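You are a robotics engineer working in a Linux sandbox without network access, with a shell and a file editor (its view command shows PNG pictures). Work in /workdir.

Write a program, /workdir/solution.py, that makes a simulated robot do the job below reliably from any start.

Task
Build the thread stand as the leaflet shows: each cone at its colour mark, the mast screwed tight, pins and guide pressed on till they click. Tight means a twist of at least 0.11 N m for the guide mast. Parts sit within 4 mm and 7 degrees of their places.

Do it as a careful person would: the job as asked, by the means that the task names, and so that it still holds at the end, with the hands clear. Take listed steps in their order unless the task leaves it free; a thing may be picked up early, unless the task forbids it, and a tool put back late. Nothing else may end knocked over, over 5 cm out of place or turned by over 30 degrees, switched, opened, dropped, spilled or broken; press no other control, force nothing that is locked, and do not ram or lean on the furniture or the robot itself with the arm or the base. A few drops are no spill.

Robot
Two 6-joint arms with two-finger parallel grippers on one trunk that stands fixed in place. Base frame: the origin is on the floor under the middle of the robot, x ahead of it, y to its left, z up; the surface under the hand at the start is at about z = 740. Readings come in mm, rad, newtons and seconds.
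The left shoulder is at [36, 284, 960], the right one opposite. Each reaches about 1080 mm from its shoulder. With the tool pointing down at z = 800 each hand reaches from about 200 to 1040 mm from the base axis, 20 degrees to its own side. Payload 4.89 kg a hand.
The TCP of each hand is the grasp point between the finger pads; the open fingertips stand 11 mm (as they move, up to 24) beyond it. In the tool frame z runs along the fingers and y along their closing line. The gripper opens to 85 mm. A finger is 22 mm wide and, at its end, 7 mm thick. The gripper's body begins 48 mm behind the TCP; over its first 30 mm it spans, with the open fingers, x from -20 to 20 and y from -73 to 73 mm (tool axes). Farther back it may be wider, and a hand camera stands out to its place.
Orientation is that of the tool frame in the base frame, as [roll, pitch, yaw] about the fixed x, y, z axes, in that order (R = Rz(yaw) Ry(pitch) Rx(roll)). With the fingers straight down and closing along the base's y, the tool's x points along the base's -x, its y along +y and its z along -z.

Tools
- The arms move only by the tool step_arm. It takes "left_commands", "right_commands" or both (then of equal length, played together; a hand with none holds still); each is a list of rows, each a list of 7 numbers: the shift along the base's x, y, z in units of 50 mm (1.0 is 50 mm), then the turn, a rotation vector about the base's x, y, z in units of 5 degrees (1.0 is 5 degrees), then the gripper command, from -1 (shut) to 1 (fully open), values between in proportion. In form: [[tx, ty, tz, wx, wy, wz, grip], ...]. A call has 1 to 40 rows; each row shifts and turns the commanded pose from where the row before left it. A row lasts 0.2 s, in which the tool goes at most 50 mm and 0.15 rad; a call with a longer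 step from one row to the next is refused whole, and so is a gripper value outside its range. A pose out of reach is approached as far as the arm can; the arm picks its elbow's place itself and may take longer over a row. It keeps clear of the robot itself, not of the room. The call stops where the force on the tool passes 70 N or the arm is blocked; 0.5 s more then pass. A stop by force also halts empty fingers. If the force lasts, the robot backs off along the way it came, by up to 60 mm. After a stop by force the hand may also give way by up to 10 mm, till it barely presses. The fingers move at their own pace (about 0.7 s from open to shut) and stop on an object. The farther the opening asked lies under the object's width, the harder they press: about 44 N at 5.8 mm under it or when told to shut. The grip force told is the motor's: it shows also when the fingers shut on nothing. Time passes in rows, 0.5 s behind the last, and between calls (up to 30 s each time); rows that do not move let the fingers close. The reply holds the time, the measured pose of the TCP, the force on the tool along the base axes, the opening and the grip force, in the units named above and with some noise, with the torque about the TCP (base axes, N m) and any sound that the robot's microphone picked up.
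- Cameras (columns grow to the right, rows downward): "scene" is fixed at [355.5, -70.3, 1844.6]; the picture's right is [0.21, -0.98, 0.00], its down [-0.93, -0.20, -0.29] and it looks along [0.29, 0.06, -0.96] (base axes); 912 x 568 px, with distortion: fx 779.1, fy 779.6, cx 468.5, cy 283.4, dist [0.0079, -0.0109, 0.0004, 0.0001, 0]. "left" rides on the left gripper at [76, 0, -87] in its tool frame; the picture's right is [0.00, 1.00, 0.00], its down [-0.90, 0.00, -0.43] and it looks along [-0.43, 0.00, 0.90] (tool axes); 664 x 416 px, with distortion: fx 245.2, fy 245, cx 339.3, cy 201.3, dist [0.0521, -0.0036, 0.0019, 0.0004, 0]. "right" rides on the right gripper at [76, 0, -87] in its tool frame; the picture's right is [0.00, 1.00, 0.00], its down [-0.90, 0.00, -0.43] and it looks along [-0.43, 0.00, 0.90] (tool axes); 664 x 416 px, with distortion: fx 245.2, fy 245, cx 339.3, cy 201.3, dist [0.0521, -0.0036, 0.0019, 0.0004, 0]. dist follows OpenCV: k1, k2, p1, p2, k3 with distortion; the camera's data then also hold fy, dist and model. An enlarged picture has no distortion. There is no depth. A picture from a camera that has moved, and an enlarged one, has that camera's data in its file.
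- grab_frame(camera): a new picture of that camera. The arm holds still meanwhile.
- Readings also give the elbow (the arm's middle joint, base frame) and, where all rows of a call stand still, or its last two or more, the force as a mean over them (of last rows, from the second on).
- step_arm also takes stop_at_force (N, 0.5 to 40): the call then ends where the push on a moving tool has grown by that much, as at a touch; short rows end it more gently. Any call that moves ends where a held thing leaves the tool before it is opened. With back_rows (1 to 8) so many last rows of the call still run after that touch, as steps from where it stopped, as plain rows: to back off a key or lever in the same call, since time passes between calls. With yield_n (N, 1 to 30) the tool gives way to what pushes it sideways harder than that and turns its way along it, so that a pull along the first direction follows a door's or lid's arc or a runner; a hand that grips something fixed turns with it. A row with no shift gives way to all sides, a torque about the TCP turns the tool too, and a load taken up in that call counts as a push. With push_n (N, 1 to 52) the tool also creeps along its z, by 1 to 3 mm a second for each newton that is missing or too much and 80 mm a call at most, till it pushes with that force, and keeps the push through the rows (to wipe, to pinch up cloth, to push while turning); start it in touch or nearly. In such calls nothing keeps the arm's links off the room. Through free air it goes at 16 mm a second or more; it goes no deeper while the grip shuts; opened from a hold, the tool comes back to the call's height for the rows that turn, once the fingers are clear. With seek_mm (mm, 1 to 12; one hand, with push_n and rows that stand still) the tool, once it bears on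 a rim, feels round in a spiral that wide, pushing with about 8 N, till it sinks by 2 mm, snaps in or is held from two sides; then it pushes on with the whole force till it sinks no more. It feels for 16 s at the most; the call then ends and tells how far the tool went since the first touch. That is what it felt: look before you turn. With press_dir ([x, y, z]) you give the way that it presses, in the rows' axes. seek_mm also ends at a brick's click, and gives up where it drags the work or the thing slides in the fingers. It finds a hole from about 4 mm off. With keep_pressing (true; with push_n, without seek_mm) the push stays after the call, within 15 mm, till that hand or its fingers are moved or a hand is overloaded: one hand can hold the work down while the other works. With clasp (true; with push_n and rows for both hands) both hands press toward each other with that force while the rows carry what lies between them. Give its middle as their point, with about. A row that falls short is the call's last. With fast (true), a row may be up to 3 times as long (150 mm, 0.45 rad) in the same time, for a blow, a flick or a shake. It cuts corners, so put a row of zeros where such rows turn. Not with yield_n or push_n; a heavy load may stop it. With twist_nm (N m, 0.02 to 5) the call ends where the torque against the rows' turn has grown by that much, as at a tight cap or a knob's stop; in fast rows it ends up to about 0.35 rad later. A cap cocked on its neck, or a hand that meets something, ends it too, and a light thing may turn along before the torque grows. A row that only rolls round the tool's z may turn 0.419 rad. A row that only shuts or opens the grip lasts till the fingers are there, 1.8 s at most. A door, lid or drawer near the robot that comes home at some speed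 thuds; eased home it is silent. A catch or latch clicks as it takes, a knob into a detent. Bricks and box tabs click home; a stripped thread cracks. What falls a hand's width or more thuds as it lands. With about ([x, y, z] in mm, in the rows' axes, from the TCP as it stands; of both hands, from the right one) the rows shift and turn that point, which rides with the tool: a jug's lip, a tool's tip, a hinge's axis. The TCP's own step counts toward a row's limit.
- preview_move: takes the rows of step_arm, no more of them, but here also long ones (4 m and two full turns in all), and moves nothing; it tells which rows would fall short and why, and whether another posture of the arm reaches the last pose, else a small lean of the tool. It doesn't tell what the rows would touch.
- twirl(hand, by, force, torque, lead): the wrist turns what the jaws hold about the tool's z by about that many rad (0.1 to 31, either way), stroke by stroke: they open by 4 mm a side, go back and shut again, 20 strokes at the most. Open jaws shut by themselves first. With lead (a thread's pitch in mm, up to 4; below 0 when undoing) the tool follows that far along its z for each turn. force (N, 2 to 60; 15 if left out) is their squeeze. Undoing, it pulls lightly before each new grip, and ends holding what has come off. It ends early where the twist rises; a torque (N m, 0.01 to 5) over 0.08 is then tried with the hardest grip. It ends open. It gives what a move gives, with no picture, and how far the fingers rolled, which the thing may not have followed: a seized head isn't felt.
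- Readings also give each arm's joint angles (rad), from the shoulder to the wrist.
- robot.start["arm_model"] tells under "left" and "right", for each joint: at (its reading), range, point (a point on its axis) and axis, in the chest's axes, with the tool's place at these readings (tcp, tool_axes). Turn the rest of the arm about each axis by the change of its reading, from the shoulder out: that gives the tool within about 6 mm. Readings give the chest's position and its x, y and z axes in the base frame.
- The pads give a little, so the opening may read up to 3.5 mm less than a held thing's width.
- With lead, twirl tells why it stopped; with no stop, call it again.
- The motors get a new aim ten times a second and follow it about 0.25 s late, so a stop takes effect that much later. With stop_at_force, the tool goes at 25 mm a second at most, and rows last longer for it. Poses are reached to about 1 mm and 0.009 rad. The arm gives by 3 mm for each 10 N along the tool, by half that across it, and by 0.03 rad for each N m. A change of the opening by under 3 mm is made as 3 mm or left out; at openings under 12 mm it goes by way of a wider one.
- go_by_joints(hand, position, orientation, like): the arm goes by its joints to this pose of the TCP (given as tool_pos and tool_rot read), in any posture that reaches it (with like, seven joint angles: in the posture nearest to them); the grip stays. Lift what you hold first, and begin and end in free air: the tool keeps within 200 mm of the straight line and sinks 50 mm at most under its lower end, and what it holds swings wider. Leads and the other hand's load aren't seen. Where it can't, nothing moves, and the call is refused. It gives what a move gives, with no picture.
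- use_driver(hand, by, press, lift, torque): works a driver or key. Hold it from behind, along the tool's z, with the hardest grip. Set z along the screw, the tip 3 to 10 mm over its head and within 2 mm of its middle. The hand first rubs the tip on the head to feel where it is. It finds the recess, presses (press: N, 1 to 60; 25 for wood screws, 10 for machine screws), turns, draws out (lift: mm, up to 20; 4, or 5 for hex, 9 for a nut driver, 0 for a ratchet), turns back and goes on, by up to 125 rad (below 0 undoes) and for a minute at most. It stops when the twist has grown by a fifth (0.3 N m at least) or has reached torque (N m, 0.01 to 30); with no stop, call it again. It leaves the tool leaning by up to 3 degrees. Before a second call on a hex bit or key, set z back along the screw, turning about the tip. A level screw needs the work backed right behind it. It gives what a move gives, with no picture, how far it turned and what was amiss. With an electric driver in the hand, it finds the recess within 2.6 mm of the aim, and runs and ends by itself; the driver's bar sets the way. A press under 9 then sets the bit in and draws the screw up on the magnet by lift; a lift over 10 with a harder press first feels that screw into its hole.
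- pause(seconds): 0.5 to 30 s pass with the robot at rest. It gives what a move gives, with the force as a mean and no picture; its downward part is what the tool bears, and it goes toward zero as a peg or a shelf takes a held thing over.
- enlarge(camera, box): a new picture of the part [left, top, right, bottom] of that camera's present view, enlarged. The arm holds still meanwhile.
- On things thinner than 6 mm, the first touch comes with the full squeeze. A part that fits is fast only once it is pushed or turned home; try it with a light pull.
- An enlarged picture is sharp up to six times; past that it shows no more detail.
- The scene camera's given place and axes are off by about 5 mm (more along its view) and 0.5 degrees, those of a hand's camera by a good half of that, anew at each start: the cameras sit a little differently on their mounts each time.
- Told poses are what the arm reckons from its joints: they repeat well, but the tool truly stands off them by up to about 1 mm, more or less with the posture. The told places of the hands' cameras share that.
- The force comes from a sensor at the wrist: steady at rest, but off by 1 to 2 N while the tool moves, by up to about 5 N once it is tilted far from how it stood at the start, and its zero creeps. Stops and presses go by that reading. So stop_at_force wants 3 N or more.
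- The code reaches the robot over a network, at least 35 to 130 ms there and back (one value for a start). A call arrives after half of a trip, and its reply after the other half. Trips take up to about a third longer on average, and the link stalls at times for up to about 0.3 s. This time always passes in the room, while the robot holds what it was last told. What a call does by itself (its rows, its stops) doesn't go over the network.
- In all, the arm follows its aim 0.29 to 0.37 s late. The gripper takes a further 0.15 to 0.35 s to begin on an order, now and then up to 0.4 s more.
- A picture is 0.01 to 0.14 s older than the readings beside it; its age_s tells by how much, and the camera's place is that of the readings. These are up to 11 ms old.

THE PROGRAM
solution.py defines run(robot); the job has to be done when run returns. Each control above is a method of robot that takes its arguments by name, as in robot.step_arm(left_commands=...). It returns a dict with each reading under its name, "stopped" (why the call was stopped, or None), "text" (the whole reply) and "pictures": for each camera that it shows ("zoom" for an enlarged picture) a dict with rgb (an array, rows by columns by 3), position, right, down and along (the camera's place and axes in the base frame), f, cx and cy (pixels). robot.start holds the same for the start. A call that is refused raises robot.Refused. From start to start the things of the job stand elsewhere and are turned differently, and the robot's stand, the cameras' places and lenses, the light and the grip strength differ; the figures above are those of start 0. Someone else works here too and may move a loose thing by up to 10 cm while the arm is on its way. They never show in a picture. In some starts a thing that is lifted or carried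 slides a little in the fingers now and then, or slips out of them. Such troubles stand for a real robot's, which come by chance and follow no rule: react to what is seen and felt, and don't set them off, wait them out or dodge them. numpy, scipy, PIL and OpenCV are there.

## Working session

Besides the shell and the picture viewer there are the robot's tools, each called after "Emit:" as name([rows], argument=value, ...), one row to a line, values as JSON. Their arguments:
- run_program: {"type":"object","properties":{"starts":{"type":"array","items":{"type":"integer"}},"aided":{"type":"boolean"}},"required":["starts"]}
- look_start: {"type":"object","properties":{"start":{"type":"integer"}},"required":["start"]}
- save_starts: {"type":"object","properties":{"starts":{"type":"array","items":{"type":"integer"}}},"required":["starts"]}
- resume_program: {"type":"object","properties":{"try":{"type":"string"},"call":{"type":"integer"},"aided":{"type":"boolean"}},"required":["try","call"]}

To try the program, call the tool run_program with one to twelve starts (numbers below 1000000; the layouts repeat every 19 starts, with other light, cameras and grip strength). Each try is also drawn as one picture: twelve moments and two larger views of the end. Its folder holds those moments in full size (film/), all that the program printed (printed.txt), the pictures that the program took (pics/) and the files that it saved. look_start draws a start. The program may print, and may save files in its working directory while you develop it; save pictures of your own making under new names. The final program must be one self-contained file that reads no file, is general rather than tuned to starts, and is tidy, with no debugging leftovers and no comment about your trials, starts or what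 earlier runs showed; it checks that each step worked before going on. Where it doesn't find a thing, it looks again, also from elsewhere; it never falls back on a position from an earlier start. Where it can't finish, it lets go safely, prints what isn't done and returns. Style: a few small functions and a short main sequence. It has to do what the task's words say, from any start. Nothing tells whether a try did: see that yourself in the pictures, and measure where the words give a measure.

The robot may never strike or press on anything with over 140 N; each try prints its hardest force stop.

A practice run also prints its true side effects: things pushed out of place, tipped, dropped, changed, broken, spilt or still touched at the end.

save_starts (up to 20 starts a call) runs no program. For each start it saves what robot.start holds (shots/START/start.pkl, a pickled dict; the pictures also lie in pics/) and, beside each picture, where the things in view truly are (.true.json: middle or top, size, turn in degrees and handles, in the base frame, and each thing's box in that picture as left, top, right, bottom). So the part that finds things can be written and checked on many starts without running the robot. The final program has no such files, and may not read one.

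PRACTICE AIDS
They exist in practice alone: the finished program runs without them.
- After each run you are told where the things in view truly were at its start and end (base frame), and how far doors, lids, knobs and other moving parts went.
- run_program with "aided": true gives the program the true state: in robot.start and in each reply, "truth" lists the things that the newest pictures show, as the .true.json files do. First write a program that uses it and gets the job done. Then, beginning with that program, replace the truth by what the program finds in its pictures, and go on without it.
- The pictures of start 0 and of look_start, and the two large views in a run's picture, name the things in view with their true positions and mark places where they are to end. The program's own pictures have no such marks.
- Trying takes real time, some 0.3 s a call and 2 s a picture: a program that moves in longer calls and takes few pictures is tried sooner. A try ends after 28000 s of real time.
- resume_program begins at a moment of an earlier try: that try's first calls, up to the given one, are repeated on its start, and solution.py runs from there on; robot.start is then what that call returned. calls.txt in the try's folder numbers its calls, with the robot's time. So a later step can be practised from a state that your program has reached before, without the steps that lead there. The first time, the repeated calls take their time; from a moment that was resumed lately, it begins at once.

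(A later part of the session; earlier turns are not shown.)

```bash
cd /workdir && ls && ls dev runs && cat dev/base.py && cat dev/cam.py && cat dev/data.py
```

```text
dev
pics
runs
shots
solution.py
start0
view
dev:
a1.py
a2.py
a3.py
a4.py
a5.py
base.py
cam.py
data.py
e1.py
e2.py
e3.py
e4.py
e5.py
mont.py
q0.npy

runs:
002_start0
003_start0
004_start0
005_start0
006_start0
006_start1
006_start10
006_start12
006_start2
006_start3
006_start4
006_start5
006_start6
006_start7
006_start8
006_start9
007_start0
import numpy as np, cv2, pickle
from scipy.spatial.transform import Rotation as Rot
np.set_printoptions(suppress=True,precision=2,linewidth=150)
def orient(yaw=0,tilt=0):
    return Rot.from_euler('z',yaw,degrees=True)*Rot.from_euler('y',-tilt,degrees=True)*Rot.from_euler('y',180,degrees=True)
class Arm:
    def __init__(s,robot,side): s.robot=robot; s.side=side; s.r=robot.start; s.grip=85 if s.r[side+'_opening']>80 else 0
    pos=property(lambda s:np.array(s.r[s.side+'_tool_pos']))
    rot=property(lambda s:Rot.from_euler('xyz',s.r[s.side+'_tool_rot']))
    def rows(s,rows,**k):
        s.r=s.robot.step_arm(**{s.side+'_commands':[[*map(float,r),s.grip/42.5-1] for r in rows]},**k); return s.r
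    def move(s,p,R=None,step=45,**k):
        d=np.array(p,float)-s.pos; w=np.zeros(3) if R is None else (R*s.rot.inv()).as_rotvec()
        n=int(max(1,np.ceil(np.linalg.norm(d)/step),np.ceil(np.linalg.norm(w)/.14)))
        return s.rows([[*(d/n/50),*(np.degrees(w)/n/5)]]*n,**k)
    def jaws(s,o): s.grip=o; return s.rows([[0]*6])
    def say(s,tag=''):
        print(tag,'|',s.r['stopped'],'|',' ; '.join(l for l in s.r['text'].split('\n') if not l.startswith(('left' if s.side=='right' else 'right','chest',s.side+'_elbow',s.side+'_joint'))))
    def zoom(s,box=None):
        r=s.robot.enlarge(camera=s.side,box=box) if box else s.robot.grab_frame(camera=s.side)
        return r
def brief(s,tag=''):
    r=s.r; h=s.side
    extra=[l for l in r['text'].split('\n') if not l.startswith(('left','right','chest','time_s'))]
    print(tag,'t',r['time_s'],s.pos,'F',r[h+'_ft_force'],'T',r[h+'_wrist_torque'],'o',r[h+'_opening'],r[h+'_grip_force'],'|',' / '.join(e.replace('the force on the tool changed by as much as was asked','FORCE').split('; the commanded')[0][:230] for e in extra), [k for k in r if not k.startswith(('left','right','chest','time_s','stopped','text','pictures','truth'))])
Arm.say=brief
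def truth(r,name):
    print('   truth',[(t['centre'],t['tilt'],t['yaw']) for t in r.get('truth',[]) if name in t['name']])
def px(s,P):
    q=s.rot.inv().apply(np.array(P)-s.pos)-[76,0,-87]; x=q[1]; y=q@[-.9026,0,-.4306]; z=q@[-.4306,0,.9026]
    return 339.3+245.2*x/z,201.3+245*y/z
def zoomat(s,P,w=80):
    u,v=px(s,P); return s.zoom([int(u-w),int(v-w*.625),int(u+w),int(v+w*.625)])
import numpy as np, cv2, json, pickle
from PIL import Image
def load(path):
    c=json.load(open(path+'.json')); c={k:(np.array(v) if isinstance(v,list) else v) for k,v in c.items()}
    c['rgb']=np.array(Image.open(path+'.png').convert('RGB')); return c
def KR(c):
    K=np.array([[c['f'],0,c['cx']],[0,c.get('fy',c['f']),c['cy']],[0,0,1.]])
    R=np.array([c['right'],c['down'],c['along']],float); u,_,vt=np.linalg.svd(R)
    return K,u@vt,np.array(c.get('dist',np.zeros(5)),float)
def proj(c,P):
    K,R,D=KR(c); P=np.asarray(P,float); Q=(P.reshape(-1,3)-c['position'])@R.T
    x=Q[:,0]/Q[:,2]; y=Q[:,1]/Q[:,2]; r=x*x+y*y; k=1+D[0]*r+D[1]*r*r+D[4]*r**3
    xd=x*k+2*D[2]*x*y+D[3]*(r+2*x*x); yd=y*k+D[2]*(r+2*y*y)+2*D[3]*x*y
    return np.stack([K[0,0]*xd+K[0,2],K[1,1]*yd+K[1,2]],-1).reshape(P.shape[:-1]+(2,))
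def ray(c,uv):
    K,R,D=KR(c); n=cv2.undistortPoints(np.asarray(uv,float).reshape(-1,1,2),K,D).reshape(-1,2)
    return np.c_[n,np.ones(len(n))]@R
def back(c,uv,z):
    d=ray(c,uv); return c['position']+d*((z-c['position'][2])/d[:,2])[:,None]
def tri(cs,uvs):
    A=np.zeros((3,3));b=np.zeros(3)
    for c,uv in zip(cs,uvs):
        d=ray(c,uv)[0]; d/=np.linalg.norm(d); M=np.eye(3)-np.outer(d,d); A+=M; b+=M@c['position']
    return np.linalg.solve(A,b)
def ortho(c,z,x0,x1,y0,y1,s=1):
    X,Y=np.meshgrid(np.arange(x1,x0,-s),np.arange(y1,y0,-s),indexing='ij')
    uv=proj(c,np.stack([X,Y,0*X+z],-1)).astype(np.float32)
    return cv2.remap(c['rgb'],uv[...,0],uv[...,1],cv2.INTER_LINEAR)
from scipy.optimize import least_squares
from scipy.spatial.transform import Rotation as Rot
from scipy.ndimage import gaussian_filter1d
np.set_printoptions(suppress=True,precision=2,linewidth=150)
def rim(c,P,r,band=3,n=72):
    P=np.array(P,float); img=c['rgb'].astype(np.float32)
    for b in (band,band/2,band/3):
        a=np.linspace(0,2*np.pi,n,endpoint=False); U=np.c_[np.cos(a),np.sin(a),0*a]; t=np.linspace(-b,b,61)
        uv=proj(c,P+U[:,None]*(r+t)[None,:,None]).astype(np.float32)
        s=cv2.remap(img,uv[...,0],uv[...,1],cv2.INTER_CUBIC,borderMode=cv2.BORDER_REPLICATE)
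        g=np.linalg.norm(gaussian_filter1d(s,3,axis=1,order=1,mode='nearest'),axis=2)
        E=(P+U*(r+t[g.argmax(1)])[:,None])[:,:2]
        f=least_squares(lambda q:np.linalg.norm(E-q[:2],axis=1)-q[2],[*P[:2],r],loss='cauchy',f_scale=.2)
        P[:2]=f.x[:2]; r=f.x[2]
    return P,r,np.median(abs(f.fun))
def fixed(c,q):
    K,R,D=KR(c); d=dict(c); d['position']=c['position']+q[:3]@R
    R2=Rot.from_rotvec(q[3:6]/100).as_matrix()@R; d['right'],d['down'],d['along']=R2; return d
import sys,glob,re; sys.path.insert(0,'/workdir/dev')
from cam import *
MID={0:(655,-85),1:(755,-35),2:(655,-135),3:(655,65),4:(705,-85),5:(605,15),6:(655,15),7:(655,-85),8:(705,-85),9:(705,-135),10:(705,15),11:(705,-85),12:(805,65),13:(705,-135),14:(705,-85),15:(705,15),16:(655,-85),17:(705,15),18:(705,-85)}
def truth(s):
    T={}
    for c in ('scene','left','right'):
        for t in json.load(open(f'/workdir/shots/{s%19}/pics/000_{c}.true.json'))['things']: T[(t['name'],tuple(t['centre']))]=t
    return list(T.values())
def pics(run,pat='*'):
    return [(f.split('/')[-1][:-4],load(f[:-4])) for f in sorted(glob.glob(f'/workdir/runs/{run}/pics/{pat}.png'))]
```

View /workdir/start0/pics/000_scene.png

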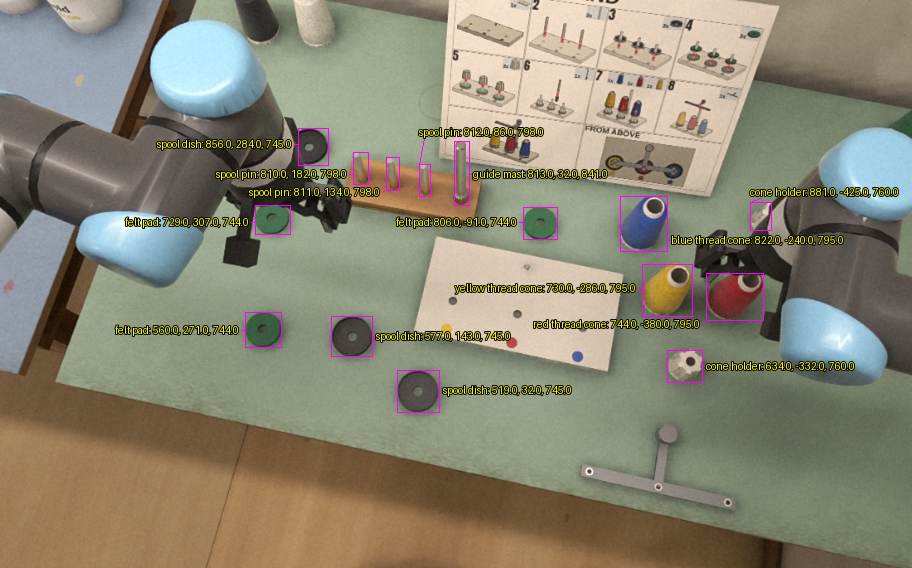

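```bash
cd /workdir && cat dev/e4.py && cat dev/mont.py && ls runs/006_start1/pics | head -60 && python3 dev/mont.py view/m.png 3 $(ls runs/006_start1/pics/*.png | sed -n 4,12p)
```

```text
def crude(robot):
    res=[]
    for cam,c in robot.start['pictures'].items():
        o=ortho(c,761,400,1000,-400,300); hsv=cv2.cvtColor(o,cv2.COLOR_RGB2HSV); f={}
        for n,m in (('r',(hsv[...,0]>170)|(hsv[...,0]<6)),('y',(hsv[...,0]>18)&(hsv[...,0]<33)),('b',(hsv[...,0]>100)&(hsv[...,0]<125))):
            k,l,st,ce=cv2.connectedComponentsWithStats((m&(hsv[...,1]>90)).astype(np.uint8))
            f[n]=[np.array([1000-ce[i][1],300-ce[i][0]]) for i in range(1,k) if 90<st[i,4]<300 and st[i,2]<24 and st[i,3]<24]
        res+=[r for r in f['r'] for y in f['y']+f['b'] if abs(np.linalg.norm(r-y)-95)<5]
    return np.median(res,0)+[43,0]
def clamp(p,side,tilt):
    b=np.array([60,420 if side=='left' else -420]); d=np.array(p[:2])-b; t=np.radians(tilt)
    rm=np.hypot(np.sqrt(800**2-(p[2]+242*np.cos(t)-100*np.sin(t)-960)**2)+100*np.cos(t),134)+200*np.sin(t)
    return [*(b+d*min(1,rm/np.linalg.norm(d))),p[2]]
def run(robot):
    m=crude(robot); print('mid',m)
    L=Arm(robot,'left'); R=Arm(robot,'right')
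    R.move([m[0]-80,m[1]-330,1020],orient(0,0))
    for A,s in((L,1),(R,-1)):
        for dx,dy,t in((-80,330,0),(170,330,8),(150,30,8),(-80,0,0)):
            A.move(clamp([m[0]+dx,m[1]+s*dy,1010],A.side,t),orient(0,t)); A.zoom()
        for dx,yaw,t in((-60,0,-25),(40,0,25),(0,75,0),(0,-75,0)):
            A.move([m[0]+dx,m[1],885],orient(yaw,t)); A.zoom()
        if A is L and abs(robot.start['left_tool_pos'][0]-633.1)<.2:
            A.move([m[0],m[1],900],orient(0,0))
            for d in [(0,0,-5)]*2+[(0,0,0)]*2+[(.3,0,0)]*4+[(-.3,0,0)]*5+[(0,.3,0)]*4+[(0,-.3,0)]*5+[(0,0,5),(0,0,-5),(30,0,0),(-30,0,0),(0,0,-5),(0,30,0),(0,-30,0),(0,0,-5),(0,0,0)]:
                A.rows([[*(np.array(d)/50),0,0,0]]); print(d,A.pos,np.degrees((A.rot*orient().inv()).as_rotvec()))
        A.move([m[0]-80,m[1],1010],orient(0,0)); A.move([m[0]-80,m[1]+s*400,1010])
    for k in('chest position','left_joint angles','right_joint angles'): print(R.r[k])
import sys
from PIL import Image, ImageDraw
out,cols,*fs=sys.argv[1:]; cols=int(cols)
W,H=(664,416)
M=Image.new('RGB',(W*cols,H*((len(fs)+cols-1)//cols)))
for i,f in enumerate(fs):
    im=Image.open(f).convert('RGB'); im.thumbnail((W,H)); ImageDraw.Draw(im).text((3,3),f.split('/')[-1],fill=(255,0,255),font_size=16); M.paste(im,(i%cols*W,i//cols*H))
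M.save(out)
000_left.json
000_left.png
000_right.json
000_right.png
000_scene.json
000_scene.png
003_left.json
003_left.png
006_left.json
006_left.png
008_left.json
008_left.png
010_left.json
010_left.png
013_left.json
013_left.png
015_left.json
015_left.png
017_left.json
017_left.png
020_left.json
020_left.png
025_right.json
025_right.png
027_right.json
027_right.png
030_right.json
030_right.png
032_right.json
032_right.png
034_right.json
034_right.png
037_right.json
037_right.png
039_right.json
039_right.png
042_right.json
042_right.png
```

View /workdir/view/m.png

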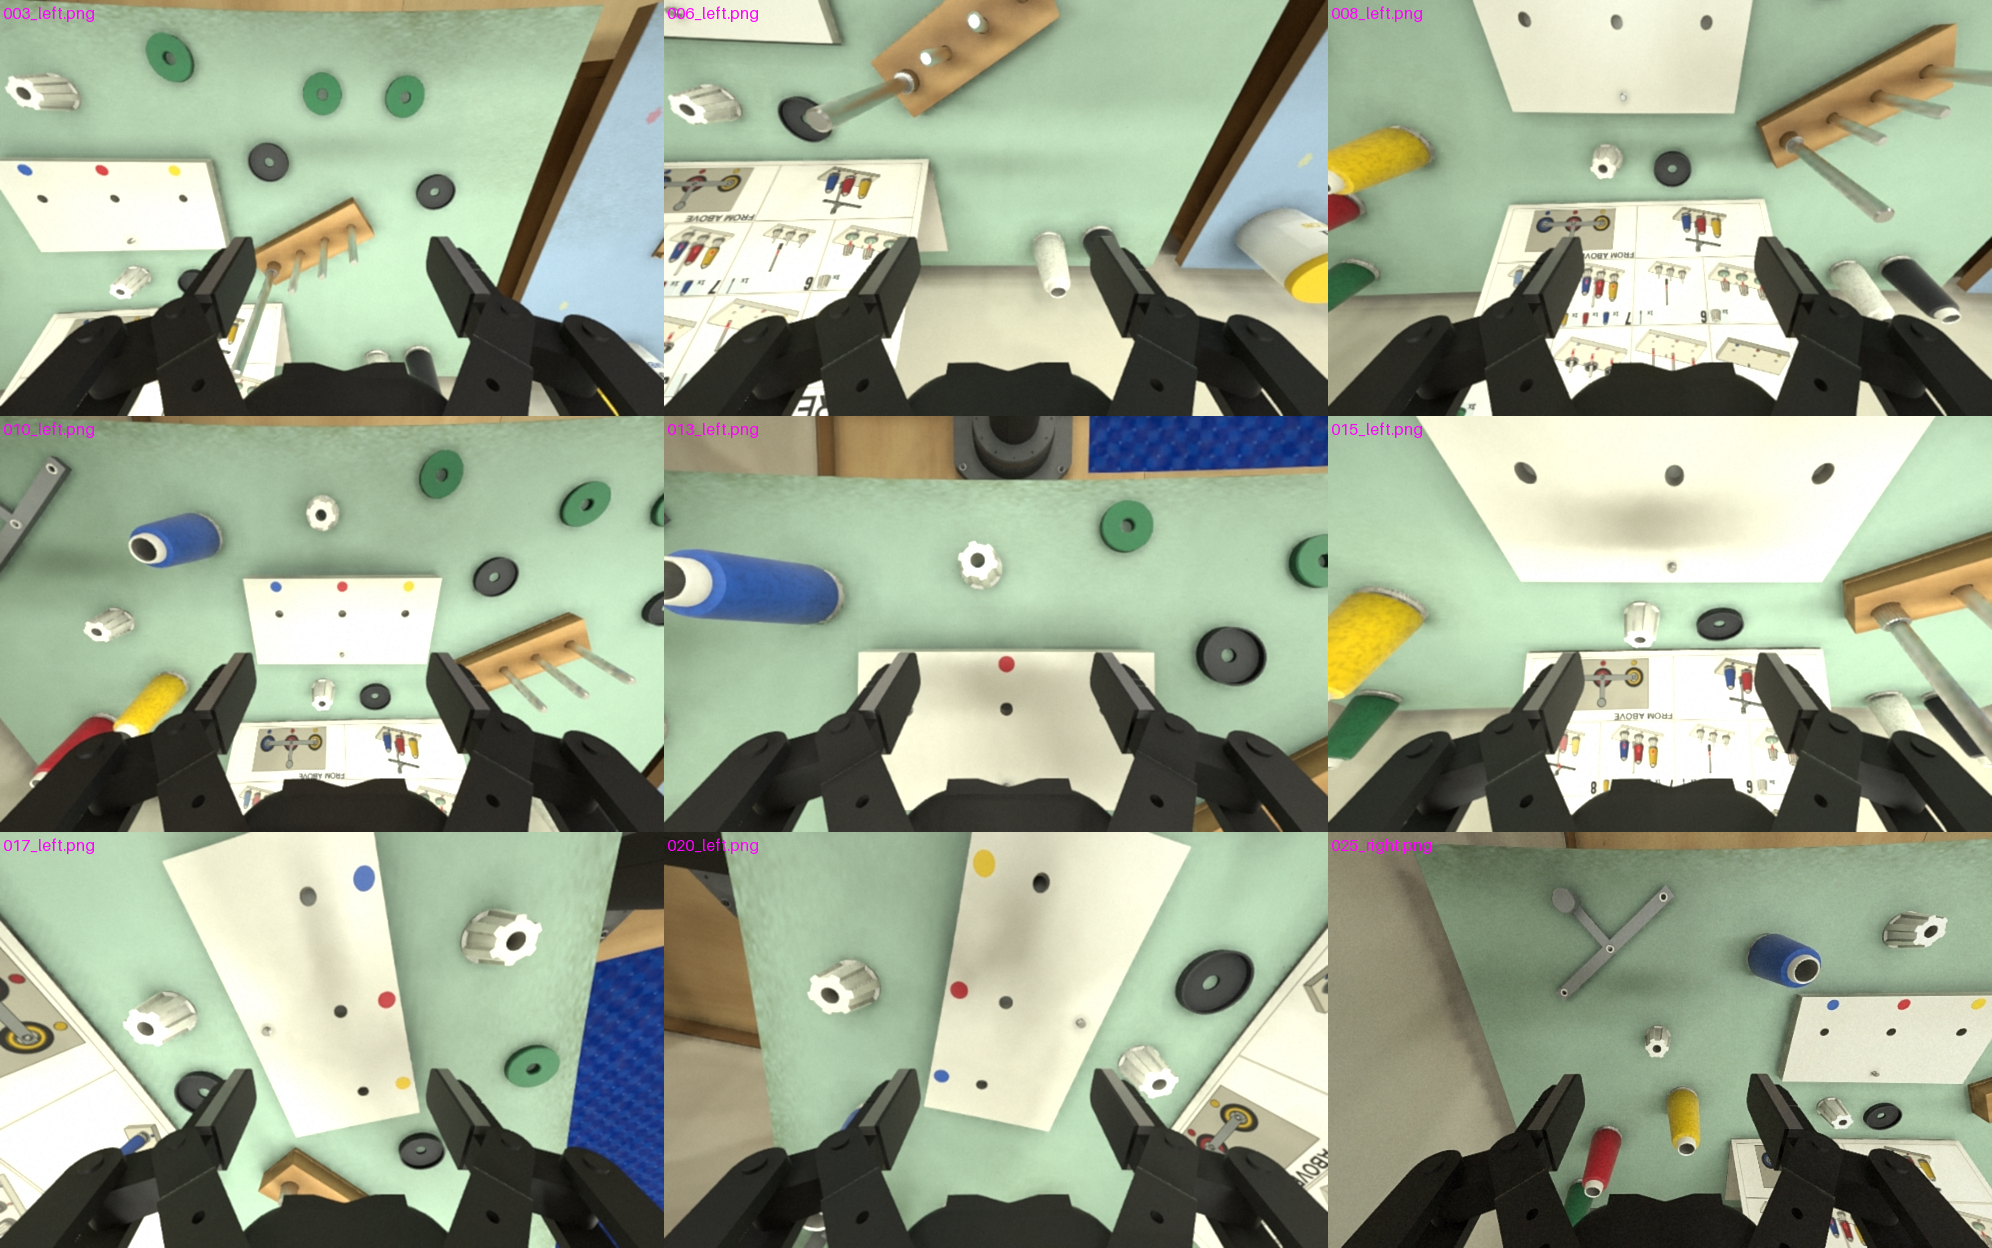

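```bash
cd /workdir && python3 dev/mont.py view/m.png 3 runs/004_start0/pics/{005,006,017,018,047,048,127,128,184}_*.png; python3 dev/mont.py view/m2.png 3 runs/005_start0/pics/{004,013,058,073,084,090,100,106,116,124,123,089}_*.png; ls runs/007_start0/pics | grep png; cat dev/e5.py
```

```text
000_left.png
000_right.png
000_scene.png
058_zoom.png
067_zoom.png
132_zoom.png
137_left.png
141_left.png
149_zoom.png
210_zoom.png
215_left.png
219_left.png
228_zoom.png
287_right.png
292_right.png
296_right.png
303_right.png
308_right.png
def probe(A,h,z0,name):
    c=np.array(h[:2]); 
    for ax in (0,1):
        got=[]
        for d in (-2.4,-1.8,-1.2,-.6,0,.6,1.2,1.8,2.4):
            p=c.copy(); p[ax]+=d
            A.move([*p,z0+2.5]); A.move([*p,z0-3],step=2,stop_at_force=3); q=A.pos; free=A.r['stopped'] is None
            print(name,ax,q[:2]-h[:2],round(q[2],1),'FREE' if free else 'x'); A.move([*q[:2],z0+2.5])
            if free: got.append(q[ax])
        if got: c[ax]=(max(got)+min(got))/2
    return c
def run(robot):
    L=Arm(robot,'left'); R=Arm(robot,'right')
    R.move([560,-480,1100],orient(0,0))
    h=np.array([654.6,-85.,761]); L.grip=40
    p=[810,182]; O=orient(-90,0)
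    L.move([*p,1000],O); L.move([*p,843],O); L.jaws(0); L.move([*p,1060]); L.move([*h[:2],1060],orient(0,0)); L.move([*h[:2],870])
    for d in [(.2,0,0)]*12+[(0,.2,0)]*12:
        L.rows([[*(np.array(d)/50),0,0,0]]); print(d,L.pos,L.r['left_tool_rot'],L.r['left_joint angles'])
    for w in [(0,.001,0)]*6+[(.001,0,0)]*6:
        L.rows([[0,0,0,*(np.degrees(w)/5)]],about=[0,0,242]); print(w,L.pos,L.r['left_tool_rot'],L.r['left_joint angles'])
    L.move([h[0]+2,h[1],865],orient(0,0)); L.move([h[0]+2,h[1],835],step=5,stop_at_force=4); L.say('touch')
    L.rows([[0]*6]*3,push_n=35,seek_mm=4); L.say('seek'); L.jaws(40); L.move([*h[:2],900]); zoomat(L,[*h[:2],851],60); L.move([*h[:2],1000])
    O=orient(0,0)
    for name,p,z,o,g in (('dish',[577,143],762,75,0),('pad',[560,271],762.5,70,45)):
        L.grip=o; L.move([*p,1000],O); L.move([*p,z],O); L.jaws(g); L.say('grip')
        L.move([*p,880]); L.move([*h[:2],880],O); zoomat(L,[*h[:2],858],100)
        c=probe(L,h,851.5+z-740,name); zoomat(L,[*h[:2],858],100)
        L.move([c[0]+1.5,c[1]+1.5,878]); L.move([c[0]+1.5,c[1]+1.5,865],step=3,stop_at_force=3); L.say('touch')
        L.rows([[0]*6]*3,push_n=8,seek_mm=3); L.say('seek'); truth(L.zoom(),name)
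        L.move([*L.pos[:2],806],step=10,stop_at_force=4); L.say('on'); L.jaws(o); L.move([*h[:2],900]); truth(L.zoom(),name); L.move([560,h[1],1000])
    L.move([560,350,1050])
    p=[634,-332]; R.grip=65
    R.move([*p,1000],O); R.move([*p,780],O); R.jaws(0); R.say('grip')
    R.move([*p,900]); R.move([*h[:2],900]); zoomat(R,[*h[:2],880],100); c=probe(R,h,891.5,'holder'); truth(R.zoom(),'holder')
    R.move([c[0]+1.5,c[1]+1.5,896]); R.move([c[0]+1.5,c[1]+1.5,880],step=3,stop_at_force=3); R.say('touch')
    R.rows([[0]*6]*3,push_n=8,seek_mm=3); R.say('seek'); truth(R.zoom(),'holder')
    R.move([*R.pos[:2],806],step=10,stop_at_force=4); R.say('on'); R.jaws(65); R.move([*h[:2],900]); truth(R.zoom(),'holder'); R.move([*h[:2],1000])
    p=[744,-380]; R.grip=70
    R.move([*p,1000],O); R.move([*p,838],O); R.jaws(0); R.move([*p,980]); R.move([*h[:2],980]); R.zoom()
    R.move([*h[:2],850],step=10,stop_at_force=4); R.say('on'); R.jaws(70); R.move([*h[:2],950]); truth(R.zoom(),'red'); R.move([*h[:2],1020])
```

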